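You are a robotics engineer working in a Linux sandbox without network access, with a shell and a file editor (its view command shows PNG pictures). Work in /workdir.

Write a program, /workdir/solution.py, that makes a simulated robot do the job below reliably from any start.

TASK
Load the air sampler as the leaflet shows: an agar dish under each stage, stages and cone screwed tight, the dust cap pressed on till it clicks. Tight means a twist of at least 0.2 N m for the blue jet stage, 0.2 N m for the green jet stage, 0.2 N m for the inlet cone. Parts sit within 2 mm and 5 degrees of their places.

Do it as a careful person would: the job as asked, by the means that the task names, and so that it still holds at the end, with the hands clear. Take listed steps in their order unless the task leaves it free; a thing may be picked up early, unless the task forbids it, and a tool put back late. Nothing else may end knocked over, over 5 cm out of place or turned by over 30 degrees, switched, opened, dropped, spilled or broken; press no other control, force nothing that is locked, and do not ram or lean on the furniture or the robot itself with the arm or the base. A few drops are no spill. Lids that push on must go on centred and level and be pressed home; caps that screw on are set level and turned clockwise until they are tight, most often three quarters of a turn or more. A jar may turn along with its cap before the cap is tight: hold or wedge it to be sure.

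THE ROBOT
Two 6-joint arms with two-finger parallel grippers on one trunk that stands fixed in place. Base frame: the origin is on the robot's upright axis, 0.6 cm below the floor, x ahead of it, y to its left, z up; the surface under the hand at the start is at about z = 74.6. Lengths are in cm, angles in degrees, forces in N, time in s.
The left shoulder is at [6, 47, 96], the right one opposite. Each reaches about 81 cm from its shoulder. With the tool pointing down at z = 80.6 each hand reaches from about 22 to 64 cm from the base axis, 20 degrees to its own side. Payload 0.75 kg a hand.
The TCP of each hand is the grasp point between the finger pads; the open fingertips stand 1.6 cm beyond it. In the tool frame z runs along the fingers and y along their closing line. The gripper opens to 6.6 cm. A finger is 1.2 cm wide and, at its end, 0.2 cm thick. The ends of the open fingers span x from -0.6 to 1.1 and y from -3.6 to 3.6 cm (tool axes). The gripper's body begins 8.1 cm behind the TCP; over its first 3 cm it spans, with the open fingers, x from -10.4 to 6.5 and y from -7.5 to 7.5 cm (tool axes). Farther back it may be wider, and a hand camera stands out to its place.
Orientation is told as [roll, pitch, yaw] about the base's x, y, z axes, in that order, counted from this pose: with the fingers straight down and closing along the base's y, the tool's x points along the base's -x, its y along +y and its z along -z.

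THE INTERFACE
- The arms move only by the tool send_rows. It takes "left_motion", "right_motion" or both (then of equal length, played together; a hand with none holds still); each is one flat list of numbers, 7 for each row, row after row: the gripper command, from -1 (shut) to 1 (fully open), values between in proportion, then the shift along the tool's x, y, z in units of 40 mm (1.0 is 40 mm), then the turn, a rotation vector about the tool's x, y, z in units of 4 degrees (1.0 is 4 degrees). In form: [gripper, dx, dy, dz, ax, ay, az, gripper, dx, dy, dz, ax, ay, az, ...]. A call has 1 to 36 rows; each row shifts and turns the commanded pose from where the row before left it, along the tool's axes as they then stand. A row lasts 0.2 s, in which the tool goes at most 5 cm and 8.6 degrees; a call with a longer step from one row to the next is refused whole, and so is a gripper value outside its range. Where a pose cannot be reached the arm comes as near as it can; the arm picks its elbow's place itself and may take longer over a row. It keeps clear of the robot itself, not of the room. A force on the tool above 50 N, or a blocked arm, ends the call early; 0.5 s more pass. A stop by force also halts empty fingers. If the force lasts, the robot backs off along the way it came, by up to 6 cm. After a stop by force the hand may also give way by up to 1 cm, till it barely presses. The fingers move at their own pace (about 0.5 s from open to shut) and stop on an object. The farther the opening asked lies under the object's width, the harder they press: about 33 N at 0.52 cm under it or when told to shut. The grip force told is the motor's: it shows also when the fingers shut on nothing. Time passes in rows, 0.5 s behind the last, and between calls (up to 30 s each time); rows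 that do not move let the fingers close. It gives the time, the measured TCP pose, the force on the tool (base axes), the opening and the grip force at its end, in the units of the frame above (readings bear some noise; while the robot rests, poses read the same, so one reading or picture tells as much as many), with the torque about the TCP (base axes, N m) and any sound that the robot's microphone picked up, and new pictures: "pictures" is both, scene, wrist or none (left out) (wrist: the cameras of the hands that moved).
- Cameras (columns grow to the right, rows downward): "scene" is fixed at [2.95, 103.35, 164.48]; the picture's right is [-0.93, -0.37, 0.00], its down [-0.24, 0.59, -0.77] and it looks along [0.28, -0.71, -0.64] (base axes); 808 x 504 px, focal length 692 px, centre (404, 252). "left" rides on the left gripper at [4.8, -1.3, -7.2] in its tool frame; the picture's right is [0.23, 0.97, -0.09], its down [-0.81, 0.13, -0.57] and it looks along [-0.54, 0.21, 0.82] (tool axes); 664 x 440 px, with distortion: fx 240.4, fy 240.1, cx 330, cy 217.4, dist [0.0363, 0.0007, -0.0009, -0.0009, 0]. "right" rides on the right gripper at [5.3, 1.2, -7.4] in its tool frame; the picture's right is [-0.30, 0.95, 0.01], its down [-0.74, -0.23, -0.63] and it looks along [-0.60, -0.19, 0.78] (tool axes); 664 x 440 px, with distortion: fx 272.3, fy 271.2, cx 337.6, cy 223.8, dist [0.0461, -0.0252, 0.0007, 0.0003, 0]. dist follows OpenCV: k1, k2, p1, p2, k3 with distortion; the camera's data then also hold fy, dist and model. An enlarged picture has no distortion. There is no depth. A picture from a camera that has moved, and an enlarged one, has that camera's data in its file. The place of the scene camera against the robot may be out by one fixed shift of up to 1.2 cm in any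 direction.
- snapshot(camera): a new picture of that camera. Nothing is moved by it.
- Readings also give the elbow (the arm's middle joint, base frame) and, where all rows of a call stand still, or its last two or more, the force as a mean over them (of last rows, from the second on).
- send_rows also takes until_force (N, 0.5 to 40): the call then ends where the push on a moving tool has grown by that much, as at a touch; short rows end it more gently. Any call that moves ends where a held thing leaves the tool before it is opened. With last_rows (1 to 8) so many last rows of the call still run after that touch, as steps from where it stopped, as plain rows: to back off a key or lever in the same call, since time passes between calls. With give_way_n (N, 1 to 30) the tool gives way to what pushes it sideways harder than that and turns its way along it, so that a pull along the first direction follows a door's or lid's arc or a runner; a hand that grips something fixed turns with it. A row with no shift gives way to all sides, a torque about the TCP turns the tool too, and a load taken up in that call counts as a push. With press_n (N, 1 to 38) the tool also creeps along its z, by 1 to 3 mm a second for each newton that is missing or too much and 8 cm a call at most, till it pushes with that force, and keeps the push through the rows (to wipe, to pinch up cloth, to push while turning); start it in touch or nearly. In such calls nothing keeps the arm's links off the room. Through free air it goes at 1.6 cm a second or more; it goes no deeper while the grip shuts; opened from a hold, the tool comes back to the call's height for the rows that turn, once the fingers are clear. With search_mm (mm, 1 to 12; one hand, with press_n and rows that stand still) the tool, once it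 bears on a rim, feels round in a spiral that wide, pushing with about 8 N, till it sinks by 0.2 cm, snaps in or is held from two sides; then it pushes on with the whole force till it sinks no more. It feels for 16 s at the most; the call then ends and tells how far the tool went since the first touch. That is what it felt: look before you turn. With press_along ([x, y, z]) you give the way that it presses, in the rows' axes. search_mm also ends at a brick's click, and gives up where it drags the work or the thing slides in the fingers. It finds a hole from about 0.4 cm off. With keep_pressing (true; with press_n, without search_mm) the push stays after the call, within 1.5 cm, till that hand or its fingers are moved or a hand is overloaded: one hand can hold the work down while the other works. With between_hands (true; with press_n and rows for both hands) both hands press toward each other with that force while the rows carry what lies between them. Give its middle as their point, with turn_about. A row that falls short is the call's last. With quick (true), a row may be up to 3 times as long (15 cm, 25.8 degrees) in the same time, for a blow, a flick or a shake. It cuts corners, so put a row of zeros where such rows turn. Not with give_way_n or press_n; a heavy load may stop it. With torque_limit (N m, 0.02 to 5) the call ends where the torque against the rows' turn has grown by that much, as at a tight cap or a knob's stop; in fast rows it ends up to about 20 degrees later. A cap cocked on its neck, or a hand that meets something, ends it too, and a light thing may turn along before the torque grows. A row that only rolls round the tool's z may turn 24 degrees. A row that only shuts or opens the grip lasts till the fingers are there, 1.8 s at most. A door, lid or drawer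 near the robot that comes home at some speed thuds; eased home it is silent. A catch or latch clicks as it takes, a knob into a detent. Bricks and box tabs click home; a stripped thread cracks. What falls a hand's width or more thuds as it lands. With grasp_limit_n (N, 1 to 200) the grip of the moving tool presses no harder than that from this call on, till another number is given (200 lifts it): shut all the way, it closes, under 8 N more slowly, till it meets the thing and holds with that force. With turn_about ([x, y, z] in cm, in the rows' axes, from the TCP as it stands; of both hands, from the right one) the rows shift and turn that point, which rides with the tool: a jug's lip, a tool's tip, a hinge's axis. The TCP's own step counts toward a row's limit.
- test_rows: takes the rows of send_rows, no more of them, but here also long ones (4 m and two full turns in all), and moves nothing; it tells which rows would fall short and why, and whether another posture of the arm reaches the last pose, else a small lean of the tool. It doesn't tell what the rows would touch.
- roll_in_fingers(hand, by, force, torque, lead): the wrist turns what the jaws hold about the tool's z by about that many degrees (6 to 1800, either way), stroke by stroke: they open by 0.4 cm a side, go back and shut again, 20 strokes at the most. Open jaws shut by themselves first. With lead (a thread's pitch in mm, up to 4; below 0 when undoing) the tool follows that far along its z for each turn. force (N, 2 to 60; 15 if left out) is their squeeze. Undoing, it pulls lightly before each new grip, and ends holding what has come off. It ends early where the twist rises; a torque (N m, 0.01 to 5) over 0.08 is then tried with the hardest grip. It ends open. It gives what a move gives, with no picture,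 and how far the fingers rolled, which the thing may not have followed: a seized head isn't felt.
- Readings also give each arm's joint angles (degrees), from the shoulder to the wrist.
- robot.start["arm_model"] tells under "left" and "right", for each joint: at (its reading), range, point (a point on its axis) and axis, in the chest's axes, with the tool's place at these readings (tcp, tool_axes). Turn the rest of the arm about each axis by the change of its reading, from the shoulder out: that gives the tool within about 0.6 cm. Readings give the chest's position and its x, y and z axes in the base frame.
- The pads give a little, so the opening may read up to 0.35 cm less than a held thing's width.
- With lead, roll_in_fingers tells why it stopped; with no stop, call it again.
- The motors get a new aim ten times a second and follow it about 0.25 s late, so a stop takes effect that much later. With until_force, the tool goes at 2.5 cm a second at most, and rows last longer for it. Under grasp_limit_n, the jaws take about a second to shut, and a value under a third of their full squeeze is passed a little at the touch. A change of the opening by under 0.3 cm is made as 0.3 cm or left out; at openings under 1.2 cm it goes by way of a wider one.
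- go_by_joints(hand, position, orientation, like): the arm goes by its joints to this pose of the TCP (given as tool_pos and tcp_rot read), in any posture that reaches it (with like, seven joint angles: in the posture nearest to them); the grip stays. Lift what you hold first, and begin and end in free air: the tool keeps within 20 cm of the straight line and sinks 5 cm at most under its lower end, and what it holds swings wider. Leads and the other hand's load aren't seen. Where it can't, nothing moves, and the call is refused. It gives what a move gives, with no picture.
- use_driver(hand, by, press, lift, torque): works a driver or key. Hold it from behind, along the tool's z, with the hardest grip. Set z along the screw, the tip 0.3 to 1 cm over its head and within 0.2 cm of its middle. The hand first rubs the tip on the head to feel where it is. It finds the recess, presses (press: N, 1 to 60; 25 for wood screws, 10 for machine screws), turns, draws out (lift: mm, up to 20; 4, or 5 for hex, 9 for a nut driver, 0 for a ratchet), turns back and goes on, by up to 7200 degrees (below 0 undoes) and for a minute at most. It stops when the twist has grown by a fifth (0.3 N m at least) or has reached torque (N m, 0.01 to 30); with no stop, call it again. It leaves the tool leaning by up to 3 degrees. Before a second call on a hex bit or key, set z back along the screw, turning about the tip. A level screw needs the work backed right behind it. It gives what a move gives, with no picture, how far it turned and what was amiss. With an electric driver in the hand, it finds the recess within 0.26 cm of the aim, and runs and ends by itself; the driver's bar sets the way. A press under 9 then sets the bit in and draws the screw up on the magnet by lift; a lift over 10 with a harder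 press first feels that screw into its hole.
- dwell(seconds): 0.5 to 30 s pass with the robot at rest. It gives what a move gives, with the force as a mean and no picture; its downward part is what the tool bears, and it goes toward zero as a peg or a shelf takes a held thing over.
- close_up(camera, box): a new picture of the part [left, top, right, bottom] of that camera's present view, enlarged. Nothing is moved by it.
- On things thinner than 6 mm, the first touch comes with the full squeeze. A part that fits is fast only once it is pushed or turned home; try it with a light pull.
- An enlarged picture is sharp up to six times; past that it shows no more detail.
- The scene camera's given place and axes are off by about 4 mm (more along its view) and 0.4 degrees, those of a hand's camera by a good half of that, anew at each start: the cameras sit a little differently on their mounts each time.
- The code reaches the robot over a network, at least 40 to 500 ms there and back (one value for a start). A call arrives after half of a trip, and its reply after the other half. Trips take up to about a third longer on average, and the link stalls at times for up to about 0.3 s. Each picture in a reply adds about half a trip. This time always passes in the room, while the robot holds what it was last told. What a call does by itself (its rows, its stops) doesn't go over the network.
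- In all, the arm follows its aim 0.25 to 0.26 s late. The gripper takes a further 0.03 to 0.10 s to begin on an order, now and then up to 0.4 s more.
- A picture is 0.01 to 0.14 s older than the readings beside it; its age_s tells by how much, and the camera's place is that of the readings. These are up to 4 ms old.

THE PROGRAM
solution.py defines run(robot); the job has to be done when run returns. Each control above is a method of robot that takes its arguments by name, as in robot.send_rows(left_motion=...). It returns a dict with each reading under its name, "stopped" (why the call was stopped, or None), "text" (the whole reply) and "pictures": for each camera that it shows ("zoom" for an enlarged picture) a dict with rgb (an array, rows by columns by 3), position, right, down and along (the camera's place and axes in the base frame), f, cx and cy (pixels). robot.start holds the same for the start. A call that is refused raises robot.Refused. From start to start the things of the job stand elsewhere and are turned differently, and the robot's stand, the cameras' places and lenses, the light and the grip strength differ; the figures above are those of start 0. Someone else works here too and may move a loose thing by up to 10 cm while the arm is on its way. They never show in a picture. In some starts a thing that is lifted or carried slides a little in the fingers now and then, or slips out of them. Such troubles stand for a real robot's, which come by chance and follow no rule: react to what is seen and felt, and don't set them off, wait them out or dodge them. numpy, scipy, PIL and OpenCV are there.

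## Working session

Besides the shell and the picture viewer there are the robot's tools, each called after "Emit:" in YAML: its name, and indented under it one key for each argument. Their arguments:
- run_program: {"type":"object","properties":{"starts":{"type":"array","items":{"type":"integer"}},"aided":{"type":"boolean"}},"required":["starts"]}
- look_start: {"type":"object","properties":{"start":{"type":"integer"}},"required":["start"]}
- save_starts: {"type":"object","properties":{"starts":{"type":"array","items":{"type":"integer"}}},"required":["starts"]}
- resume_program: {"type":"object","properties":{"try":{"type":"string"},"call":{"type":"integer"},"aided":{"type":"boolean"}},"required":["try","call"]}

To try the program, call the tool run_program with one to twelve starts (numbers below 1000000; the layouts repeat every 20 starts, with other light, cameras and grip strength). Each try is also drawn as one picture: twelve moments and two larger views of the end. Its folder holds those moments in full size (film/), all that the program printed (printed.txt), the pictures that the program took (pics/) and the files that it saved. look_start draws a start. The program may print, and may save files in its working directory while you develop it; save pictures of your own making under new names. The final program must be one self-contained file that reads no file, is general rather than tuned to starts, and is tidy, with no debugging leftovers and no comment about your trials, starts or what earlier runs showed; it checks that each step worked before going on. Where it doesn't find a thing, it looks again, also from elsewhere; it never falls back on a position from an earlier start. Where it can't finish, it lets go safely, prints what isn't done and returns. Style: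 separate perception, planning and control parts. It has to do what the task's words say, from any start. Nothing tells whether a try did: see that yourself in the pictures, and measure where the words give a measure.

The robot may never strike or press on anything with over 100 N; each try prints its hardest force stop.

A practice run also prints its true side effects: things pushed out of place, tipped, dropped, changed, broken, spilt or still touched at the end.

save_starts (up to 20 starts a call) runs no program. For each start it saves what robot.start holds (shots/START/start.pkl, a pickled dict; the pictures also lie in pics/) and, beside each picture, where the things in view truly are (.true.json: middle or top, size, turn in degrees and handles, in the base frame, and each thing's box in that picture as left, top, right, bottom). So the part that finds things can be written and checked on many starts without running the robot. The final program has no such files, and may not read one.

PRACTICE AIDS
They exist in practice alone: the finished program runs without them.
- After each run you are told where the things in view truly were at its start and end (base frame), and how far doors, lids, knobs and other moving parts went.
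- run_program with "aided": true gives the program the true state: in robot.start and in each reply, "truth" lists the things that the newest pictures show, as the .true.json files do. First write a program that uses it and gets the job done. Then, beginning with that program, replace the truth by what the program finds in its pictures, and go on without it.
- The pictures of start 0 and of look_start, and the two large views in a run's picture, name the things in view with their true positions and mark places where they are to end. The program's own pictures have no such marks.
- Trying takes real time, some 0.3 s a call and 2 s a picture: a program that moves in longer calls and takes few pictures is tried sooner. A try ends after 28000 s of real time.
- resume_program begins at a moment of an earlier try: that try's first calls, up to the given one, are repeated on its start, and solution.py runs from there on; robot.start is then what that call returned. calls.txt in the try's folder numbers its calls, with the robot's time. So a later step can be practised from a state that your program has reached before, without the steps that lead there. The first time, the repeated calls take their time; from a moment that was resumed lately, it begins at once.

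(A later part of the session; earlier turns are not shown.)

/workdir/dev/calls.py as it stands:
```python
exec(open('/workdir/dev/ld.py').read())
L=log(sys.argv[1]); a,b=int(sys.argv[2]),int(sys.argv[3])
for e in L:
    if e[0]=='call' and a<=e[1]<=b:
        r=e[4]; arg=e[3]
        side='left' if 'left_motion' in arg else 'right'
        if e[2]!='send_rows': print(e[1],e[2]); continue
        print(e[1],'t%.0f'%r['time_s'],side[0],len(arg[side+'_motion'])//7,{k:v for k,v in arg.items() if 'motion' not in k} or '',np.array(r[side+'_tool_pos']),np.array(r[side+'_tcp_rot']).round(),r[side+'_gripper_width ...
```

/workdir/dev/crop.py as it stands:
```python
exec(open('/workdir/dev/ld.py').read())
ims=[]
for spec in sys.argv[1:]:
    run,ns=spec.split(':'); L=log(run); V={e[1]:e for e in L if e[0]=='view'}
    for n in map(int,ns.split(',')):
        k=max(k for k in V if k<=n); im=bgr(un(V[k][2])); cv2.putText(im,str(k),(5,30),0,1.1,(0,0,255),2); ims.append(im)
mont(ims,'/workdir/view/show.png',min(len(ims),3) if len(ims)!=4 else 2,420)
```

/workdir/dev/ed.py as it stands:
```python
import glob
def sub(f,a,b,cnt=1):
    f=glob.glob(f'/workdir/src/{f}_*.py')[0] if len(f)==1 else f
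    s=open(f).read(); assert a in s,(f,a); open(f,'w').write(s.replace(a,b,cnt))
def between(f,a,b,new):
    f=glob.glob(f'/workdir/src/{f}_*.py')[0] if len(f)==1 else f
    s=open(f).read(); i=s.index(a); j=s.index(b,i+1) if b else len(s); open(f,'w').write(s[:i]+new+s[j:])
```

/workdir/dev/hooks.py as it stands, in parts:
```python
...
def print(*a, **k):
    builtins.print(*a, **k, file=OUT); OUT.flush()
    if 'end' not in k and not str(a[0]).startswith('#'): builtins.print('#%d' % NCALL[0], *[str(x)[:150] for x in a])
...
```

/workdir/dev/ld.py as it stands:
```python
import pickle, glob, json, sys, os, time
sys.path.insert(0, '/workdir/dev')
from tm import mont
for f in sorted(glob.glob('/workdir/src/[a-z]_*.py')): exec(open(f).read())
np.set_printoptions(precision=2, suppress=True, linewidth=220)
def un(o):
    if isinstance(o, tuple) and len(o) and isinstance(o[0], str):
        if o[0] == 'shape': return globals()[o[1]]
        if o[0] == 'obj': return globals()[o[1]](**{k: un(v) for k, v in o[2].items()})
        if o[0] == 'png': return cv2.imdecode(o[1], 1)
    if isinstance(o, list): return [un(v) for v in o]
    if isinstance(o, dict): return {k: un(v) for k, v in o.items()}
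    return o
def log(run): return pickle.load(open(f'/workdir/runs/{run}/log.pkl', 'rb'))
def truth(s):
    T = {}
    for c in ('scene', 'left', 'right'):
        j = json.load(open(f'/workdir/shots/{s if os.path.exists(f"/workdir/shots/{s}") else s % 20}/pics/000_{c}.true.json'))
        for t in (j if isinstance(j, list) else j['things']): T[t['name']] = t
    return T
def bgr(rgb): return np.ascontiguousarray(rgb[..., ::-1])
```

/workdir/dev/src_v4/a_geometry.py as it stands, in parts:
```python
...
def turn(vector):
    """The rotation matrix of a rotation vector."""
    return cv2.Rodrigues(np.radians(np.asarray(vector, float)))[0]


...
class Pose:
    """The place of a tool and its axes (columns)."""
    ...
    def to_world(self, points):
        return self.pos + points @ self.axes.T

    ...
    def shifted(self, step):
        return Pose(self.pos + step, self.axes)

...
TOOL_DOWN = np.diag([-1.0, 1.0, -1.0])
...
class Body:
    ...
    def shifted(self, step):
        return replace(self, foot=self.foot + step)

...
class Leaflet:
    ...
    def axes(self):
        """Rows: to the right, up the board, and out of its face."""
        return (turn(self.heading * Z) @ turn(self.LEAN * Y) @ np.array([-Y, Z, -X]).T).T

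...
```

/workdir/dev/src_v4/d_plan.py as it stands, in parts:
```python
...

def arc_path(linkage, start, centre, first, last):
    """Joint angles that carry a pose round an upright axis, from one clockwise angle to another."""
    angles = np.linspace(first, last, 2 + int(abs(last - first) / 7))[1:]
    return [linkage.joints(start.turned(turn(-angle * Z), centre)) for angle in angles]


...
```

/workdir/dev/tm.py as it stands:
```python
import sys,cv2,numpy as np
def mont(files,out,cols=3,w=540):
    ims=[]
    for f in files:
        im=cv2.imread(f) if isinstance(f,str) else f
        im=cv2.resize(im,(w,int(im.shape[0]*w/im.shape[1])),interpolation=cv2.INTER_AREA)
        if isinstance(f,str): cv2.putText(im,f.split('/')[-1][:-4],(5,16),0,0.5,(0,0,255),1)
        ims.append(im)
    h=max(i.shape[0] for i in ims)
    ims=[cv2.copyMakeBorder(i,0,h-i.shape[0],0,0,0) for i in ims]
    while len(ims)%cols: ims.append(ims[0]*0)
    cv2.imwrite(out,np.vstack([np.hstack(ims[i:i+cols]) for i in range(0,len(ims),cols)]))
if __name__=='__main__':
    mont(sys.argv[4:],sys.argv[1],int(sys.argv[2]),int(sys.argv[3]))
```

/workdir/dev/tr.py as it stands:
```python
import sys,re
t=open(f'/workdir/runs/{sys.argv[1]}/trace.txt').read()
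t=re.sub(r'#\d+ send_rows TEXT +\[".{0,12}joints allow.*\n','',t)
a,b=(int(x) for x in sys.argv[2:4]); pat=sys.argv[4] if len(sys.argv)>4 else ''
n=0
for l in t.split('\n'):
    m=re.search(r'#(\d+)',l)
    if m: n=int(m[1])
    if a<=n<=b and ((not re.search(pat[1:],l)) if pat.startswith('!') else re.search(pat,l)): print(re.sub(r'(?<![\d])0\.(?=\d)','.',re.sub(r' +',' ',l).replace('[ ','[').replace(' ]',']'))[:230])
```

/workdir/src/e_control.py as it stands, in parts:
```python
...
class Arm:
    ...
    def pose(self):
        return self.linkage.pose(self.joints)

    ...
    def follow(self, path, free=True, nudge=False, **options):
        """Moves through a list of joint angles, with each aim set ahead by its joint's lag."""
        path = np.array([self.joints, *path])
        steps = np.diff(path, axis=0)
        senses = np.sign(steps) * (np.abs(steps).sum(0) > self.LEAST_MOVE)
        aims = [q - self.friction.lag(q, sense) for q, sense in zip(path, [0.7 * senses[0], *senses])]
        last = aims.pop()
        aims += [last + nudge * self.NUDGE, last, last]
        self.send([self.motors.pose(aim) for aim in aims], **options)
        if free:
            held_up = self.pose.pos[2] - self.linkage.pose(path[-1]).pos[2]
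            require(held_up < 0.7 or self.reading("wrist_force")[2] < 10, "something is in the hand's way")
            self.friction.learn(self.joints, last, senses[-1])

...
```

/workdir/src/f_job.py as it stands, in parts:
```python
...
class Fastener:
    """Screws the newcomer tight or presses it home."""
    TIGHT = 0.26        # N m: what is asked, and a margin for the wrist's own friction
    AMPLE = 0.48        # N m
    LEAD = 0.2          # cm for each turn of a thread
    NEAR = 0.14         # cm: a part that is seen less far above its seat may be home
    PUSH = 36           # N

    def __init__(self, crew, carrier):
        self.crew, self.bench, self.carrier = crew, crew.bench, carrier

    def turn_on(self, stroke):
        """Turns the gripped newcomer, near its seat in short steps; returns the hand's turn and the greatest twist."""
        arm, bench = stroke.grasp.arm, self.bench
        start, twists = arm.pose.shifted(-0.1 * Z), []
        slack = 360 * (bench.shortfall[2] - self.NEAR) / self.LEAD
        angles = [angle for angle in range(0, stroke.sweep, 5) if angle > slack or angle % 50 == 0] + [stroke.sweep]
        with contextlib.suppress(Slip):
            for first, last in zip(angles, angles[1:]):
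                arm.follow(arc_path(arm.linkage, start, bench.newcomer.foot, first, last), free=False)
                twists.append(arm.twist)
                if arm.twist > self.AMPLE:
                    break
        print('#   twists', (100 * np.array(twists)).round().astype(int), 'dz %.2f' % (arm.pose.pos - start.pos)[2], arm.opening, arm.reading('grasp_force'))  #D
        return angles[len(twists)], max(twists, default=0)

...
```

Emit:
run_program:
  starts: [300,301,302,303,304,305,306,307,308,309,310,311]

```text
start 300: the program ran to its end; ended at 1422 s after 692 calls; force stops 0; side effects: none; picture: runs/029_start300/film.png
truly, at the start (base frame, cm): yellow agar dish middle [45.1, -4.4, 75.2], turned -152.0 degrees; red agar dish middle [47.0, 45.0, 75.2], turned -59.0 degrees; brown agar dish middle [55.8, 25.9, 75.2], turned -14.0 degrees; blue jet stage middle [36.3, 7.2, 76.3], turned 36.0 degrees; green jet stage middle [38.9, -11.7, 76.3], turned 171.0 degrees; inlet cone middle [54.6, 5.1, 77.2], turned -38.0 degrees; orange dust cap middle [38.2, 36.3, 75.3], turned -20.0 degrees; leaflet middle [72.5, 12.8, 87.0], turned -96.0 degrees
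truly, at the end (base frame, cm): yellow agar dish middle [46.4, 20.4, 82.0], turned -123.0 degrees; red agar dish middle [46.4, 20.4, 84.6], turned 0.0 degrees; brown agar dish middle [46.4, 20.3, 87.2], turned 85.0 degrees; blue jet stage middle [46.3, 20.4, 82.6], turned -98.0 degrees; green jet stage middle [46.3, 20.4, 85.2], turned 103.0 degrees; inlet cone middle [46.3, 20.4, 88.7], turned -131.0 degrees; orange dust cap middle [46.3, 20.4, 90.9], turned 77.0 degrees; crusted electrode middle [43.9, -76.6, 75.3], turned -84.0 degrees
#692 The sampler is loaded.

start 301: the program ran to its end; ended at 1476 s after 842 calls; force stops 0; side effects: none; picture: runs/029_start301/film.png
truly, at the start (base frame, cm): red agar dish middle [58.3, 27.9, 74.8], turned -137.0 degrees; yellow agar dish middle [46.1, -13.1, 74.8], turned 108.0 degrees; brown agar dish middle [35.7, 6.9, 74.8], turned -141.0 degrees; blue jet stage middle [36.4, -14.0, 76.0], turned -86.0 degrees; green jet stage middle [42.3, -27.6, 76.0], turned -106.0 degrees; inlet cone middle [56.9, -11.6, 77.0], turned 122.0 degrees; orange dust cap middle [37.8, 26.0, 74.9], turned -114.0 degrees
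truly, at the end (base frame, cm): red agar dish middle [49.4, 2.7, 82.4], turned -143.0 degrees; yellow agar dish middle [49.3, 2.8, 85.3], turned 164.0 degrees; brown agar dish middle [49.4, 2.7, 88.2], turned 168.0 degrees; blue jet stage middle [49.3, 2.8, 83.0], turned 177.0 degrees; green jet stage middle [49.3, 2.8, 85.9], turned -94.0 degrees; inlet cone middle [49.3, 2.8, 89.8], turned 31.0 degrees; orange dust cap middle [49.3, 2.8, 92.3], turned -29.0 degrees
#357 CAUGHT
#364 green jet stage: stopped in row 5 (right hand): the held thing left the tool; the commanded pose is now the measured one
#369 RESEAT
#379 green jet stage: stopped in row 6 (right hand): the held thing left the tool; the commanded pose is now the measured one
#842 The sampler is loaded.

start 302: the program ran to its end; ended at 1522 s after 906 calls; force stops 0; side effects: none; picture: runs/029_start302/film.png
truly, at the start (base frame, cm): yellow agar dish middle [53.9, 23.2, 74.3], turned 62.0 degrees; red agar dish middle [33.3, -3.2, 74.3], turned 171.0 degrees; brown agar dish middle [34.1, -15.3, 74.3], turned 80.0 degrees; blue jet stage middle [73.1, -24.6, 75.5], turned 177.0 degrees; green jet stage middle [52.9, -26.3, 75.5], turned -23.0 degrees; inlet cone middle [58.9, -16.4, 76.4], turned -62.0 degrees; orange dust cap middle [46.4, 15.0, 74.5], turned -171.0 degrees
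truly, at the end (base frame, cm): yellow agar dish middle [48.8, -1.2, 81.5], turned -9.0 degrees; red agar dish middle [48.8, -1.0, 84.3], turned -151.0 degrees; brown agar dish middle [48.8, -1.1, 87.0], turned 177.0 degrees; blue jet stage middle [48.8, -1.1, 82.2], turned 25.0 degrees; green jet stage middle [48.8, -1.1, 84.9], turned 132.0 degrees; inlet cone middle [48.8, -1.1, 88.6], turned 145.0 degrees; orange dust cap middle [48.8, -1.1, 90.9], turned -108.0 degrees
#121 blue jet stage: the fingers missed the part
#839 CAUGHT
#854 CAUGHT
#906 The sampler is loaded.

start 303: the program ran to its end; ended at 1632 s after 848 calls; force stops 0; side effects: none; picture: runs/029_start303/film.png
truly, at the start (base frame, cm): brown agar dish middle [40.5, 14.9, 74.4], turned 84.0 degrees; yellow agar dish middle [48.5, 33.5, 74.4], turned -33.0 degrees; red agar dish middle [61.9, -14.9, 74.4], turned 29.0 degrees; blue jet stage middle [61.4, 5.2, 75.6], turned 69.0 degrees; green jet stage middle [42.6, -28.1, 75.6], turned -114.0 degrees; inlet cone middle [54.8, -24.8, 76.6], turned 58.0 degrees; orange dust cap middle [32.6, 0.1, 74.6], turned 121.0 degrees
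truly, at the end (base frame, cm): brown agar dish middle [47.3, -2.1, 82.0], turned 157.0 degrees; blue jet stage middle [47.3, -2.1, 82.7], turned -120.0 degrees; green jet stage middle [47.3, -2.1, 85.6], turned -142.0 degrees; inlet cone middle [47.3, -2.1, 89.5], turned -36.0 degrees; orange dust cap middle [47.3, -2.1, 92.0], turned 170.0 degrees
#303 green jet stage: stopped in row 14 (right hand): the held thing left the tool; the commanded pose is now the measured one
#848 The sampler is loaded.

start 304: the program ran to its end; ended at 1688 s after 822 calls; force stops 0; side effects: none; picture: runs/029_start304/film.png
truly, at the start (base frame, cm): red agar dish middle [40.2, 10.3, 74.8], turned -14.0 degrees; brown agar dish middle [45.7, -41.3, 74.8], turned -135.0 degrees; yellow agar dish middle [46.9, 21.8, 74.8], turned 7.0 degrees; blue jet stage middle [53.0, -5.5, 75.8], turned -17.0 degrees; green jet stage middle [26.7, -38.8, 75.8], turned 146.0 degrees; inlet cone middle [51.7, -21.7, 76.7], turned 147.0 degrees; orange dust cap middle [30.2, -2.7, 74.9], turned 144.0 degrees; leaflet middle [73.3, -18.3, 86.5], turned -95.0 degrees
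truly, at the end (base frame, cm): red agar dish middle [44.0, -7.2, 81.5], turned -17.0 degrees; brown agar dish middle [43.9, -7.3, 84.1], turned 6.0 degrees; yellow agar dish middle [44.0, -7.2, 86.7], turned 62.0 degrees; blue jet stage middle [44.0, -7.3, 82.1], turned -118.0 degrees; green jet stage middle [44.0, -7.3, 84.7], turned 150.0 degrees; inlet cone middle [44.0, -7.3, 88.1], turned -93.0 degrees; orange dust cap middle [44.0, -7.3, 90.3], turned 108.0 degrees
#256 blue jet stage: stopped in row 5 (right hand): the held thing left the tool; the commanded pose is now the measured one
#406 green jet stage: stopped in row 16 (right hand): the held thing left the tool; the commanded pose is now the measured one
#597 inlet cone: stopped in row 7 (right hand): the held thing left the tool; the commanded pose is now the measured one
#822 The sampler is loaded.

start 305: the program ran to its end; ended at 1469 s after 745 calls; force stops 0; side effects: none; picture: runs/029_start305/film.png
truly, at the start (base frame, cm): red agar dish middle [58.4, 7.7, 74.2], turned 68.0 degrees; yellow agar dish middle [54.9, 14.7, 74.2], turned 130.0 degrees; brown agar dish middle [38.3, 25.0, 74.2], turned 2.0 degrees; blue jet stage middle [40.2, -5.5, 75.3], turned -130.0 degrees; green jet stage middle [56.5, -22.7, 75.3], turned -7.0 degrees; inlet cone middle [33.1, 14.0, 76.2], turned 138.0 degrees; orange dust cap middle [45.0, 30.8, 74.3], turned -58.0 degrees
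truly, at the end (base frame, cm): yellow agar dish middle [44.3, 14.2, 84.2], turned -147.0 degrees; brown agar dish middle [44.4, 14.2, 86.9], turned 18.0 degrees; blue jet stage middle [44.4, 14.2, 82.0], turned 92.0 degrees; green jet stage middle [44.4, 14.2, 84.8], turned 152.0 degrees; inlet cone middle [44.4, 14.2, 88.5], turned -73.0 degrees; orange dust cap middle [44.4, 14.2, 90.9], turned 26.0 degrees; crusted electrode middle [54.7, -82.3, 74.3], turned -77.0 degrees
#117 red agar dish: the fingers do not get round the part
#153 red agar dish: the fingers missed the part
#189 CAUGHT
#204 RESEAT
#745 The sampler is loaded.

start 306: the program ran to its end; ended at 1406 s after 801 calls; force stops 0; side effects: none; picture: runs/029_start306/film.png
truly, at the start (base frame, cm): red agar dish middle [56.3, 22.9, 74.6], turned -54.0 degrees; brown agar dish middle [57.0, 33.5, 74.6], turned 168.0 degrees; yellow agar dish middle [49.3, 34.1, 74.6], turned -138.0 degrees; blue jet stage middle [33.7, 2.7, 75.8], turned -148.0 degrees; green jet stage middle [32.6, 19.1, 75.8], turned 118.0 degrees; inlet cone middle [51.5, -6.1, 76.8], turned 56.0 degrees; orange dust cap middle [43.2, -3.1, 74.7], turned -32.0 degrees
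truly, at the end (base frame, cm): brown agar dish middle [46.9, 14.9, 85.1], turned 136.0 degrees; yellow agar dish middle [47.0, 14.9, 88.0], turned -79.0 degrees; blue jet stage middle [47.0, 15.0, 82.9], turned 74.0 degrees; green jet stage middle [47.0, 15.0, 85.8], turned -107.0 degrees; inlet cone middle [47.0, 15.0, 89.7], turned -79.0 degrees; orange dust cap middle [47.0, 15.0, 92.2], turned -46.0 degrees; crusted electrode middle [51.3, -82.0, 74.7], turned -80.0 degrees
#801 The sampler is loaded.

start 307: the program ran to its end; ended at 208 s after 108 calls; force stops 9, the hardest at 50 N; side effects: none; picture: runs/029_start307/film.png
truly, at the start (base frame, cm): yellow agar dish middle [58.2, 35.0, 74.7], turned 122.0 degrees; red agar dish middle [42.2, 23.3, 74.7], turned 0.0 degrees; brown agar dish middle [41.7, 36.1, 74.7], turned -100.0 degrees; blue jet stage middle [40.2, -2.1, 75.8], turned 161.0 degrees; green jet stage middle [36.9, -13.2, 75.8], turned 110.0 degrees; inlet cone middle [62.1, 2.9, 76.7], turned -150.0 degrees; orange dust cap middle [60.9, 14.7, 74.8], turned -148.0 degrees
truly, at the end (base frame, cm): yellow agar dish middle [58.2, 35.0, 74.7], turned 122.0 degrees; red agar dish middle [42.2, 23.3, 74.7], turned 0.0 degrees; brown agar dish middle [41.7, 36.1, 74.7], turned -100.0 degrees; blue jet stage middle [40.2, -2.1, 75.8], turned 161.0 degrees; green jet stage middle [36.9, -13.2, 75.8], turned 110.0 degrees; inlet cone middle [29.0, 7.3, 76.5], turned -59.0 degrees; orange dust cap middle [60.9, 14.7, 74.8], turned -148.0 degrees
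#89 inlet cone: stopped in row 5 (left hand): the force on the tool passed its limit at 50 N (the readings are from after the stop); the commanded pose is
#90 inlet cone: stopped in row 6 (left hand): the force on the tool passed its limit at 50 N (the readings are from after the stop); the commanded pose is
#91 inlet cone: stopped in row 5 (left hand): the arm was blocked; the commanded pose is now the measured one
#92 inlet cone: stopped in row 4 (left hand): the force on the tool passed its limit at 50 N (the readings are from after the stop); the commanded pose is
#93 inlet cone: stopped in row 4 (left hand): the force on the tool passed its limit at 50 N (the readings are from after the stop); the commanded pose is
#94 inlet cone: stopped in row 4 (left hand): the force on the tool passed its limit at 50 N (the readings are from after the stop); the commanded pose is
#95 inlet cone: stopped in row 4 (left hand): the force on the tool passed its limit at 50 N (the readings are from after the stop); the commanded pose is
#96 inlet cone: stopped in row 5 (left hand): the force on the tool passed its limit at 50 N (the readings are from after the stop); the commanded pose is
#96 Stopped: trouble with the inlet cone.
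#97 hands: stopped in row 5 (left hand): the force on the tool passed its limit at 50 N (the readings are from after the stop); the commanded pose is now 
#98 hands: stopped in row 4 (left hand): the force on the tool passed its limit at 50 N (the readings are from after the stop); the commanded pose is now 
#108 Not done: yellow agar dish, blue jet stage, red agar dish, green jet stage, brown agar dish, inlet cone, dust cap.

start 308: the program ran to its end; ended at 1296 s after 727 calls; force stops 0; side effects: none; picture: runs/029_start308/film.png
truly, at the start (base frame, cm): brown agar dish middle [59.1, 22.1, 74.5], turned 16.0 degrees; yellow agar dish middle [61.2, 39.0, 74.5], turned -160.0 degrees; red agar dish middle [52.7, -2.8, 74.5], turned 133.0 degrees; blue jet stage middle [61.0, -22.7, 75.6], turned -121.0 degrees; green jet stage middle [36.5, -21.4, 75.6], turned -170.0 degrees; inlet cone middle [61.2, 9.9, 76.5], turned 86.0 degrees; orange dust cap middle [37.2, 4.0, 74.7], turned 70.0 degrees
truly, at the end (base frame, cm): brown agar dish middle [46.1, 9.9, 81.4], turned 17.0 degrees; yellow agar dish middle [46.1, 9.8, 84.0], turned 175.0 degrees; green jet stage middle [46.0, 9.8, 84.6], turned -32.0 degrees; inlet cone middle [46.0, 9.8, 88.2], turned -177.0 degrees; orange dust cap middle [46.0, 9.8, 90.4], turned 1.0 degrees; crusted electrode middle [47.9, -87.2, 74.7], turned -82.0 degrees
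#152 CAUGHT
#329 green jet stage: the part is not under the hand
#350 green jet stage: the fingers missed the part
#727 The sampler is loaded.

start 309: the program ran to its end; ended at 1673 s after 949 calls; force stops 1, the hardest at 50 N; side effects: none; picture: runs/029_start309/film.png
truly, at the start (base frame, cm): red agar dish middle [35.6, -2.4, 74.3], turned -70.0 degrees; brown agar dish middle [49.0, 15.6, 74.3], turned 157.0 degrees; yellow agar dish middle [72.7, -28.6, 74.3], turned -139.0 degrees; blue jet stage middle [52.3, -23.8, 75.4], turned 89.0 degrees; green jet stage middle [45.9, -35.3, 75.4], turned -127.0 degrees; inlet cone middle [62.9, -2.3, 76.4], turned -93.0 degrees; orange dust cap middle [40.5, 25.0, 74.4], turned 46.0 degrees
truly, at the end (base frame, cm): red agar dish middle [48.8, -5.8, 81.7], turned -2.0 degrees; brown agar dish middle [48.7, -5.9, 84.5], turned -149.0 degrees; yellow agar dish middle [48.8, -5.7, 87.4], turned -111.0 degrees; blue jet stage middle [48.8, -5.8, 82.3], turned -153.0 degrees; green jet stage middle [48.8, -5.8, 85.2], turned 126.0 degrees; inlet cone middle [48.8, -5.8, 89.0], turned 103.0 degrees; orange dust cap middle [48.8, -5.8, 91.4], turned 139.0 degrees
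#100 red agar dish: the part has moved
#776 inlet cone: stopped in row 4 (right hand): the force on the tool passed its limit at 50 N (the readings are from after the stop); the commanded pose i
#949 The sampler is loaded.

start 310: the program ran to its end; ended at 1305 s after 685 calls; force stops 0; side effects: none; picture: runs/029_start310/film.png
truly, at the start (base frame, cm): brown agar dish middle [61.6, 11.8, 75.5], turned 100.0 degrees; yellow agar dish middle [65.8, 24.8, 75.5], turned -55.0 degrees; red agar dish middle [29.9, 5.4, 75.5], turned -114.0 degrees; blue jet stage middle [56.6, -18.4, 76.7], turned -52.0 degrees; green jet stage middle [41.6, 3.8, 76.7], turned -170.0 degrees; inlet cone middle [40.2, -14.7, 77.7], turned -53.0 degrees; orange dust cap middle [55.4, -31.5, 75.7], turned 0.0 degrees
truly, at the end (base frame, cm): blue jet stage middle [51.2, -1.2, 83.7], turned -120.0 degrees; green jet stage middle [51.2, -1.2, 86.6], turned 126.0 degrees; inlet cone middle [51.2, -1.2, 90.5], turned -65.0 degrees; orange dust cap middle [51.2, -1.2, 93.0], turned 108.0 degrees
#685 The sampler is loaded.

start 311: the program ran to its end; ended at 2058 s after 950 calls; force stops 0; side effects: none; picture: runs/029_start311/film.png
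truly, at the start (base frame, cm): brown agar dish middle [61.3, 18.6, 75.1], turned 67.0 degrees; yellow agar dish middle [31.6, 9.9, 75.1], turned 53.0 degrees; red agar dish middle [47.7, 12.2, 75.1], turned 77.0 degrees; blue jet stage middle [41.2, -5.3, 76.2], turned -92.0 degrees; green jet stage middle [59.7, -29.3, 76.2], turned 53.0 degrees; inlet cone middle [51.3, -18.4, 77.1], turned 50.0 degrees; orange dust cap middle [49.5, -38.7, 75.2], turned 81.0 degrees
truly, at the end (base frame, cm): brown agar dish middle [54.9, -6.4, 82.1], turned -106.0 degrees; yellow agar dish middle [55.0, -6.4, 84.8], turned 16.0 degrees; red agar dish middle [55.0, -6.4, 87.5], turned -143.0 degrees; blue jet stage middle [54.9, -6.4, 82.7], turned 103.0 degrees; green jet stage middle [54.9, -6.4, 85.4], turned -160.0 degrees; inlet cone middle [54.9, -6.4, 89.1], turned -172.0 degrees; orange dust cap middle [54.9, -6.4, 91.4], turned -158.0 degrees
#171 brown agar dish: the part is not under the hand
#897 CAUGHT
#910 CAUGHT
#950 The sampler is loaded.
```

```bash
cd /workdir; python3 dev/tr.py 029_start307 40 92 'gauge|order|RELAY|down|look CONE' | cut -c1-170; python3 dev/calls.py 029_start307 84 108 | cut -c1-140; python3 dev/crop.py 029_start307:82,88
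```

```text
#71 order ['ye', 'bl', 're', 'gr', 'br', 'in', 'du'] sampler [50.61 10.89 79.95] 1.09 leaflet [75.54 8.8 74.59] things 7
#77 RELAY inlet cone left 36 -37.85 [37.12 9.02 74.] .00 10.16
#80 look CONE .92 [.09 -.02 -.06] [.2 .2] 
#83 look CONE .93 [.02 -.06 -.03] [-.1 0.] 
#88 look CONE .87 [-0. .01 .11] [.2 0.] 
84 t156 l 4  [61.68  3.39 81.64] [ -2. -37. -36.] 3.7 0.1 [-20.  15.   2.] [-0.07 -0.23  0.01]  
85 t159 l 8  [61.57  3.5  80.29] [ -2. -36. -36.] 3.7 0.0 [-9.  7.  3.] [ 0.12 -0.02  0.01]  
86 t161 l 8 {'grasp_limit_n': 200} [61.58  3.47 80.41] [ -2. -36. -36.] 2.31 32.6 [-18.  13.  -0.] [-0.13 -0.29  0.  ]  
87 t163 l 8  [61.43  3.68 81.56] [ -2. -35. -36.] 2.31 32.9 [ 6. -6. -8.] [-0.14 -0.28  0.  ]  
88 close_up
89 t165 l 36  [60.51  4.33 80.68] [ -2. -32. -36.] 2.31 32.7 [ 1. -1. -1.] [0.01 0.1  0.02] stopped in row 5 (left hand): the force on the t
90 t167 l 28  [60.07  5.02 82.2 ] [ -2. -28. -37.] 2.28 32.9 [-2.  1. -1.] [0.16 0.33 0.02] stopped in row 6 (left hand): the force on the t
91 t169 l 26  [59.39  5.8  83.13] [ -2. -25. -37.] 2.28 32.8 [-12.   9.  -3.] [ 0.16  0.21 -0.03] stopped in row 5 (left hand): the arm was 
92 t170 l 26  [59.06  6.1  83.01] [ -1. -23. -38.] 2.28 32.8 [-14.  11.  -1.] [ 0.23  0.22 -0.04] stopped in row 4 (left hand): the force on
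93 t172 l 26  [58.72  6.83 82.83] [ -1. -21. -37.] 2.28 33.0 [ 8. -6.  0.] [ 0.22  0.27 -0.05] stopped in row 4 (left hand): the force on th
94 t174 l 26  [58.58  7.44 83.23] [ -1. -20. -37.] 2.28 33.2 [-17.  13.  -1.] [0.24 0.22 0.02] stopped in row 4 (left hand): the force on th
95 t175 l 26  [58.41  7.94 83.06] [ -1. -19. -37.] 2.28 32.9 [10. -7.  1.] [0.24 0.25 0.01] stopped in row 4 (left hand): the force on the t
96 t177 l 25  [57.79  8.85 84.  ] [ -1. -16. -37.] 2.28 33.1 [ 6. -4.  0.] [ 0.13  0.32 -0.02] stopped in row 5 (left hand): the force on th
97 t179 l 24  [57.15  9.91 84.57] [ -1. -12. -37.] 2.28 33.2 [-2.  3. -2.] [ 0.14  0.34 -0.01] stopped in row 5 (left hand): the force on th
98 t180 l 36  [56.61 10.37 85.29] [ -0. -11. -36.] 2.28 32.4 [-16.  12.  -2.] [0.24 0.26 0.03] stopped in row 4 (left hand): the force on th
99 t189 l 36  [36.23  8.07 83.07] [ -3. -34.  32.] 2.28 32.3 [ 2. -4.  1.] [0.22 0.09 0.21]  
100 t190 l 2  [36.23  8.07 83.07] [ -3. -34.  32.] 2.28 32.7 [ 2. -4.  1.] [0.24 0.14 0.18]  
101 close_up
102 close_up
103 t193 l 11  [36.25  7.86 81.69] [ -3. -34.  32.] 2.28 33.1 [-1.  2.  2.] [0.23 0.04 0.18]  
104 t195 l 4 {'grasp_limit_n': 200} [36.54  7.85 81.87] [ -4. -35.  33.] 3.7 0.0 [ 0.  0. -4.] [0.09 0.07 0.12]  
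105 t197 l 7  [36.95  7.5  84.73] [ -7. -36.  34.] 3.7 0.0 [ 1.  0. -8.] [-0.23 -0.11 -0.19]  
106 t198 l 4 {'grasp_limit_n': 200} [37.25  7.27 84.88] [ -8. -36.  35.] 4.98 0.0 [  5. -13.  -3.] [0.23 0.06 0.23]  
107 t200 l 7  [37.55  7.03 87.72] [-11. -37.  36.] 4.98 0.0 [-0. -1. -7.] [-0.26 -0.09 -0.2 ]  
108 t208 l 34  [ 34.04  56.62 103.03] [-4. -1. 20.] 4.98 0.0 [-1. -1.  2.] [ 0.15 -0.2  -0.02]  
```

View /workdir/runs/029_start307/film.png

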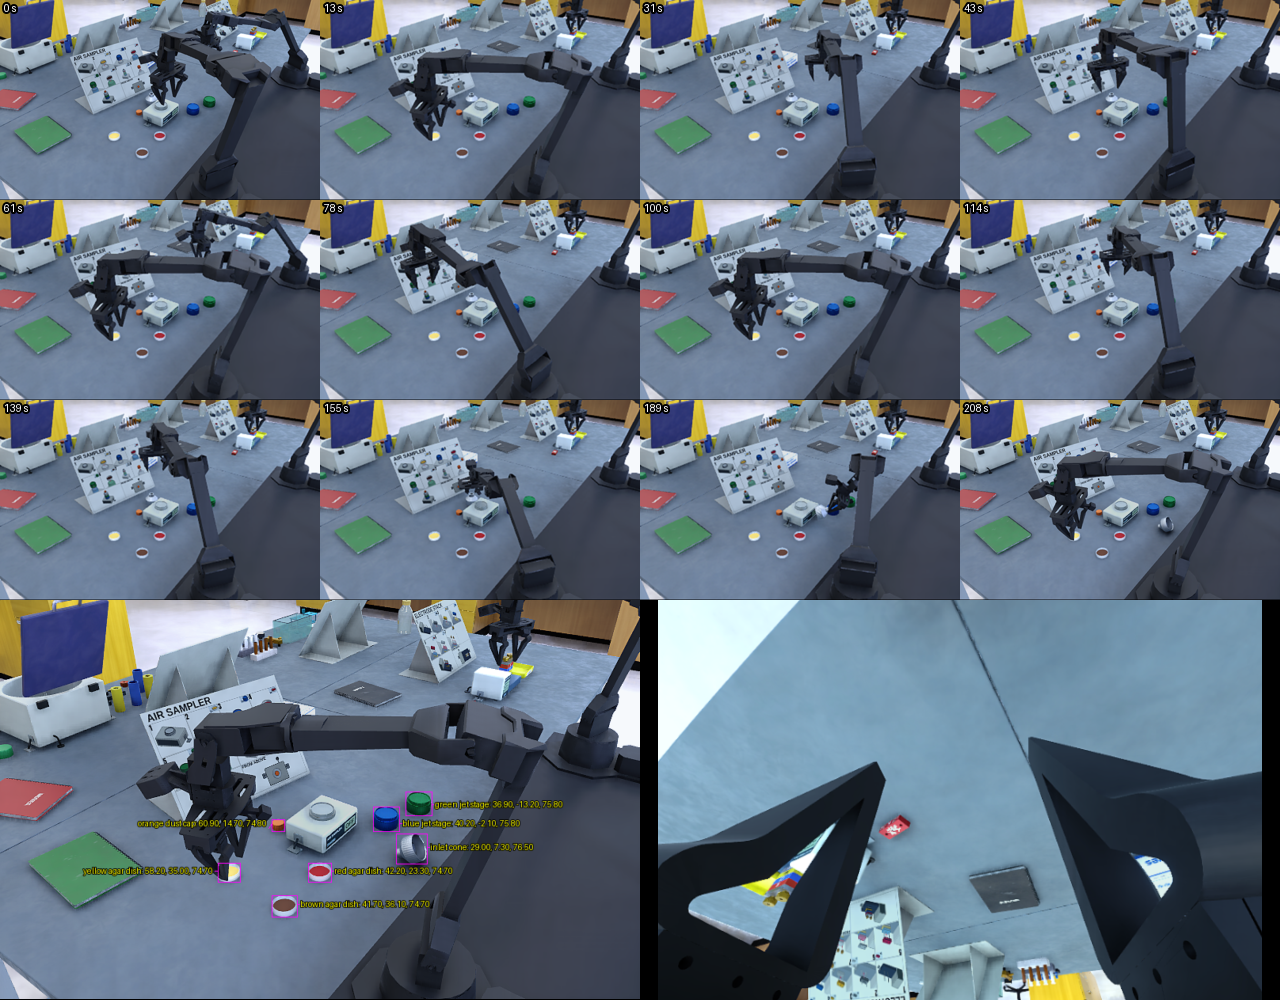

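```bash
cd /workdir && cat > dev/aims.py <<'E'
exec(open('/workdir/dev/ld.py').read())
L=log(sys.argv[1]); C={e[1]:e for e in L if e[0]=='call'}
for n in map(int,sys.argv[2].split(',')):
    a=C[n][3]; side='left' if 'left_motion' in a else 'right'; r=[C[k][4] for k in range(1,n) if side+'_tool_pos' in C[k][4]][-1]
    p=Pose(np.array(r[side+'_tool_pos']),Rotation.from_euler('xyz',r[side+'_tcp_rot'],degrees=True).as_matrix()@TOOL_DOWN); print(n,p.pos)
    for row in np.reshape(a[side+'_motion'],(-1,7))[:int(sys.argv[3])]:
        p=Pose(p.to_world(4*row[1:4]),p.axes@turn(4*row[4:])); print('  ',p.pos.round(1),Rotation.from_matrix(p.axes@TOOL_DOWN).as_euler('xyz',degrees=True).round())
    print(C[n][4]['stopped'])
E
python3 dev/aims.py 029_start307 89,92 10; python3 dev/calls.py 029_start309 770 779 | cut -c1-150; python3 dev/tr.py 029_start309 700 780 'stroke|turned|twists' | cut -c1-150
```

```text
89 [61.43  3.68 81.56]
   [61.   3.9 80. ] [ -2. -34. -36.]
   [60.9  3.9 82.5] [ -2. -34. -36.]
   [60.8  4.  84.6] [ -2. -34. -36.]
   [60.9  4.2 87.1] [ -2. -34. -36.]
   [59.7  3.9 86.7] [ -3. -32. -34.]
   [58.8  3.7 86.7] [ -4. -31. -32.]
   [58.1  3.4 88.1] [ -4. -30. -29.]
   [57.   3.3 87.7] [ -4. -28. -27.]
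   [56.1  3.2 87.7] [ -5. -27. -25.]
   [55.2  3.1 87.7] [ -5. -26. -23.]
stopped in row 5 (left hand): the force on the tool passed its limit at 50 N (the readings are from after the stop); the commanded pose is now the measured one
92 [59.39  5.8  83.13]
   [59.9  5.4 86.9] [ -2. -28. -37.]
   [59.5  5.6 89.6] [ -2. -28. -37.]
   [59.4  5.9 92.3] [ -2. -29. -37.]
   [59.8  7.1 91.9] [ -2. -28. -39.]
   [60.2  8.  91.9] [ -2. -28. -40.]
   [60.6  9.  91.9] [ -2. -28. -42.]
   [60.9 10.  91.9] [ -2. -29. -43.]
   [61.3 11.  91.9] [ -3. -29. -45.]
   [61.7 12.  90.9] [ -3. -29. -46.]
   [61.7 12.5 88.4] [ -3. -28. -46.]
stopped in row 4 (left hand): the force on the tool passed its limit at 50 N (the readings are from after the stop); the commanded pose is now the measured one
770 t1351 r 4  [48.62 -6.61 92.6 ] [ -0. -17.  74.] 2.35 32.7 [ 2. -1.  1.] [-0.09  0.25  0.26]  
771 t1353 r 4  [48.54 -6.65 92.61] [ -0. -16.  70.] 2.33 33.3 [7. 2. 4.] [-0.33  0.54  0.42]  
772 t1354 r 4  [48.44 -6.7  92.59] [ -1. -16.  65.] 2.33 33.5 [-0. -5.  4.] [-0.22  0.59  0.53]  
773 t1356 r 4  [48.36 -6.74 92.55] [ -0. -16.  59.] 2.26 32.7 [ -8. -10.  18.] [-0.44  0.68  0.3 ]  
774 t1357 r 4  [48.22 -6.71 92.51] [ -1. -15.  54.] 2.16 33.4 [-20. -20.  15.] [0.07 0.12 0.33]  
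775 t1359 r 4  [48.09 -6.73 92.46] [ -1. -15.  50.] 2.11 32.7 [-11. -13.  20.] [-0.59  0.76  0.39]  
776 t1360 r 4  [47.64 -7.32 92.3 ] [ -1. -13.  46.] 0.0 25.5 [ -9. -10.   2.] [-0.1   0.05  0.  ] stopped in row 4 (right hand): the force on the tool
777 t1361 r 4 {'grasp_limit_n': 200} [47.64 -7.03 92.33] [ -1. -13.  46.] 1.34 1.5 [-6. -5.  1.] [-0.42  0.38 -0.02]  
778 t1363 r 7  [47.63 -7.03 93.04] [ -1. -13.  46.] 1.37 1.6 [ -6.  -7. -10.] [ 0.05 -0.11 -0.08]  
779 go_by_joints
#707 turned [.05 .07 -.02]
# twists [1 10 14 16 17 25 30 26 20 7 10 13 19 25 20 11 17] dz .67 .0 25.3
#739 turned [.03 .07 -.02]
# twists [33 33 23 17 2 7 30 31 18 10 12 1 26 31 26 10 18] dz .65 .0 25.9
#766 turned [.03 .04 -.04]
```

```bash
cd /workdir && python3 - <<'E'
exec(open('/workdir/dev/ld.py').read())
L=log('029_start307'); C={e[1]:e for e in L if e[0]=='call'}
for n in (79,82,85,87,89,90,91,92,93,96,98): print(n,C[n][4]['left_joint angles'],C[n][4]['time_s'])
print(C[89][4]['text'][-900:])
# how do forces at rest depend on the elbow?
R=[]
for run in glob.glob('/workdir/runs/029*'):
    for e in log(os.path.basename(run)):
        if e[0]=='call' and e[2]=='send_rows':
            s='left' if 'left_motion' in e[3] else 'right'; R.append((e[4][s+'_joint angles'][3],np.linalg.norm(e[4][s+'_wrist_force'])))
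R=np.array(R)
for a in range(25,80,5):
    m=(R[:,0]>=a)&(R[:,0]<a+5)
    if m.any(): print(a,m.sum(),np.percentile(R[m,1],[50,90,99]).round())
E
```

```text
79 [37.7, 52.4, 0.0, 51.3, 1.7, 39.5, -0.1] 149.7
82 [37.7, 63.0, 0.0, 39.6, 1.5, 40.9, 0.5] 154.6
85 [37.7, 64.5, 0.0, 39.2, 1.7, 40.1, -0.1] 158.6
87 [37.7, 63.5, 0.0, 38.2, 1.7, 43.3, -0.2] 163.1
89 [37.7, 63.2, 0.0, 39.3, 1.8, 45.8, -0.2] 165.2
90 [37.3, 62.7, 0.0, 36.3, 2.3, 52.9, -1.1] 167.2
91 [37.1, 62.2, 0.0, 34.4, 2.1, 58.9, -1.2] 168.9
92 [37.2, 62.0, 0.0, 34.6, 1.7, 60.0, -1.1] 170.4
93 [36.9, 61.9, 0.0, 34.6, 1.7, 62.4, -1.4] 172.1
96 [35.9, 60.5, 0.0, 34.0, 1.5, 69.9, -1.7] 176.9
98 [35.7, 58.2, 0.0, 35.4, 0.5, 75.1, -0.9] 180.4
left_tcp_rot: [-1.9, -31.7, -36.5]
left_wrist_force: [1.0, -0.7, -1.3]
left_ft_torque: [0.01, 0.1, 0.02]
left_gripper_width: 2.31
left_grasp_force: 32.7
left_joint angles: [37.7, 63.2, 0.0, 39.3, 1.8, 45.8, -0.2]
left_elbow: [29.29, 29.02, 104.18]
right_tool_pos: [34.18, -56.49, 103.47]
right_tcp_rot: [1.7, -0.6, -20.4]
right_wrist_force: [-1.0, 0.9, -1.5]
right_ft_torque: [-0.1, -0.09, 0.02]
right_gripper_width: 6.6
right_grasp_force: 0.0
right_joint angles: [-19.8, -11.8, 0.0, 107.8, 1.8, 83.4, 0.3]
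right_elbow: [5.7, -46.91, 126.62]
left joints allow a turn about the tool's z of: [170.0, -170.0]
chest position: [0.0, 0.01, 96.0]
chest axes: [[1.0, 0.0, 0.0], [0.0, 1.0, 0.0], [0.0, 0.0, 1.0]]
stops so far: 1, the hardest at 50 N
stopped in row 5 (left hand): the force on the tool passed its limit at 50 N (the readings are from after the stop); the commanded pose is now the measured one
30 44 [17. 29. 33.]
35 342 [18. 28. 33.]
40 739 [17. 28. 40.]
45 817 [19. 28. 38.]
50 806 [20. 27. 36.]
55 1273 [17. 24. 34.]
60 443 [12. 22. 26.]
65 285 [11. 20. 26.]
70 332 [ 9. 17. 21.]
75 318 [ 9. 17. 22.]
```

```bash
cd /workdir && python3 - <<'E'
exec(open('/workdir/dev/ed.py').read())
sub('d','''def arc_path(''','''def paced(path):
    """A path with more rows where the arm is stretched: there, brisk joints read as a great force on the tool."""
    rows = [path[0]]
    for here, there in zip(path, path[1:]):
        most = np.interp(min(here[2], there[2]), [36, 58], [0.55, 3.5]) * np.array([1, 2])     # shoulder, elbow
        rows.extend(np.linspace(here, there, 2 + int((np.abs(there - here)[1:3] / most).max()))[1:])
    return np.array(rows)


def arc_path(''')
sub('e',"path = np.array([self.joints, *path])","path = paced([self.joints, *path])")
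sub('f',"start, twists = arm.pose.shifted(-0.1 * Z), []","start, opening, twists = arm.pose.shifted(-0.1 * Z), arm.opening, []")
sub('f',"                if arm.twist > self.AMPLE:\n","                if arm.twist > self.AMPLE or arm.opening < opening - self.GIVE:\n")
sub('f','''    PUSH = 36 ''','''    GIVE = 0.18         # cm: fingers that close by more than this in a stroke are sliding off
    PUSH = 36 ''')
E
for a in "302 98 135" "305 95 165" "308 315 362"; do set -- $a; echo == $1; python3 dev/tr.py 029_start$1 $2 $3 '!Shape' | cut -c1-130; done; python3 dev/calls.py 029_start302 116 121 | cut -c1-120;  python3 dev/calls.py 029_start305 108 117 | cut -c1-120; python3 dev/calls.py 029_start305 147 153 | cut -c1-120; python3 dev/calls.py 029_start308 346 350 | cut -c1-120
```

```text
== 302
#99 look DISH .90 [-.01 -.04 .01] [-0. -0.] 
#99 inspect [-.01 -.04 .01] [-.02 -0.]
#105 MOUNT blue jet stage right 40 28.08 5.36
#111 look STAGE .97 [.05 .25 .09] [-.2 -.7] 
#114 look STAGE .91 [.09 .02 -.03] [-.1 0.] 
blue jet stage: the fingers missed the part
#127 MOUNT blue jet stage right 40 28.05 5.03
#133 look STAGE .95 [.18 .47 .21] [.2 -1.] 
== 305
#104 look DISH .92 [.01 .05 -.01] [-.1 .1] 
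red agar dish: the fingers do not get round the part
#140 MOUNT red agar dish left 18 -35.64 5.81
#146 look DISH .94 [.02 -.04 -.11] [.7 -.4] 
#149 look DISH .92 [0. .02 -.04] [-.2 .2] 
red agar dish: the fingers missed the part
#162 MOUNT red agar dish left 18 -35.87 6.91
== 308
#315 look DISH .89 [.06 -.03 .02] [.2 -.4] 
#315 inspect [.06 -.02 .02] [.21 -.39]
#320 MOUNT green jet stage right 40 150.88 4.63
#326 look STAGE .91 [-.36 -.16 .39] [.7 .1] 
#329 look STAGE .17 [-1.47 .47 .62] [1.6 -3.4] REJECTED
green jet stage: the part is not under the hand
#335 MOUNT green jet stage right 40 170.63 4.64
#341 look STAGE .95 [-.04 -.4 .29] [.9 .2] 
#344 look STAGE .91 [0. -.02 .04] [-.1 .1] 
green jet stage: the fingers missed the part
#356 MOUNT green jet stage left 36 -92.64 4.47
116 t231 r 6  [ 72.53 -25.05  77.45] [  0. -37.  30.] 6.61 0.1 [-22.  -6.   4.] [ 0.02 -0.21 -0.05]  
117 t232 r 4  [ 72.64 -25.07  77.51] [ -0. -37.  30.] 6.61 0.1 [ 0.  0. -4.] [-0.02  0.21  0.01]  
118 t234 r 4  [ 72.66 -25.1   77.52] [  0. -37.  30.] 6.61 0.1 [13.  3. -5.] [0.05 0.18 0.  ]  
119 t235 r 4  [ 72.68 -25.1   77.56] [  0. -38.  30.] 6.61 0.0 [11.  3. -8.] [-0.01  0.1  -0.04]  
120 t236 r 4  [ 72.63 -25.02  77.54] [  0. -37.  30.] 6.61 0.1 [-2. -0. -5.] [ 0.13 -0.23 -0.12]  
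121 t238 r 8 {'grasp_limit_n': 16} [ 72.74 -25.05  77.74] [  0. -37.  30.] 6.19 16.1 [-10.  -3.   0.] [-0.06 -0.15  0.  
108 t224 l 4  [57.25  8.8  77.56] [ -4. -12. -35.] 6.59 0.1 [-1.  1. -4.] [-0.02  0.12  0.05]  
109 t225 l 4  [57.14  8.91 77.13] [ -4. -13. -35.] 6.59 0.1 [ 27. -18.  -5.] [ 0.25  0.25 -0.01]  
110 t227 l 4  [57.3   8.71 77.37] [ -4. -13. -35.] 6.59 0.0 [-10.   6.   3.] [ 0.02 -0.08  0.03]  
111 t229 l 4  [57.2   8.9  77.05] [ -4. -13. -35.] 6.59 0.1 [ 26. -19.  -5.] [ 0.22  0.24 -0.01]  
112 t230 l 4  [57.39  8.76 77.77] [ -4. -13. -35.] 6.59 0.0 [ 14. -11.  -0.] [ 0.21  0.28 -0.02]  
113 t233 l 8  [57.1   8.85 75.95] [ -4. -12. -35.] 6.59 0.0 [10. -8.  1.] [ 0.24  0.27 -0.02]  
114 t234 l 4  [57.19  8.85 76.46] [ -4. -13. -35.] 6.59 0.1 [-7.  5. -4.] [-0.21 -0.22  0.03]  
115 t236 l 4  [57.03  9.02 75.64] [ -4. -12. -35.] 6.59 0.0 [ 8. -6. -0.] [0.17 0.17 0.01]  
116 t238 l 5  [57.24  8.86 76.47] [ -4. -12. -35.] 6.59 0.0 [-6.  4. -5.] [-0.14 -0.29  0.03]  
117 t240 l 4  [57.22  8.87 76.38] [ -4. -12. -35.] 6.59 0.0 [-1.  0. -6.] [-0.23 -0.18  0.08]  
147 t295 l 5  [58.25  7.97 82.17] [ -4. -19. -34.] 6.59 0.0 [-19.  13.   0.] [-0.23 -0.22 -0.01]  
148 t298 l 11  [58.38  8.09 77.93] [ -4. -18. -33.] 6.59 0.1 [-12.   8.   3.] [0.04 0.17 0.04]  
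149 close_up
150 t300 l 5  [58.43  8.07 77.33] [ -4. -18. -34.] 6.59 0.0 [-18.  12.   4.] [-0.16 -0.09  0.04]  
151 t303 l 7  [58.44  8.06 76.43] [ -4. -18. -33.] 6.59 0.1 [-14.   9.   3.] [-0.1  -0.13  0.04]  
152 t304 l 4  [58.45  8.09 76.3 ] [ -4. -18. -34.] 6.59 0.0 [-13.  10.   3.] [-0.09 -0.01  0.05]  
153 t307 l 8 {'grasp_limit_n': 9} [58.76  7.83 77.28] [ -4. -19. -34.] 3.1 0.0 [ 9. -6.  1.] [ 0.2   0.22 -0.02]  
346 t620 r 4  [ 30.83 -19.17  78.71] [  2. -39. 169.] 6.59 0.1 [ 6.  3. -1.] [-0.15  0.21  0.12]  
347 t621 r 4  [ 30.82 -19.17  78.72] [  2. -39. 170.] 6.59 0.0 [ 8.  6. -7.] [ 0.05 -0.13 -0.11]  
348 t622 r 4  [ 30.78 -19.2   78.68] [  2. -39. 170.] 6.59 0.0 [ 8.  6. -7.] [ 0.05 -0.17 -0.13]  
349 t624 r 6  [ 30.69 -19.31  77.91] [  2. -39. 170.] 6.59 0.1 [-5. -2.  4.] [-0.07 -0.06  0.01]  
350 t626 r 8 {'grasp_limit_n': 16} [ 30.77 -19.32  77.84] [  1. -39. 170.] 1.15 0.1 [ 2.  1. -0.] [-0.02 -0.09 -0.01]  
```

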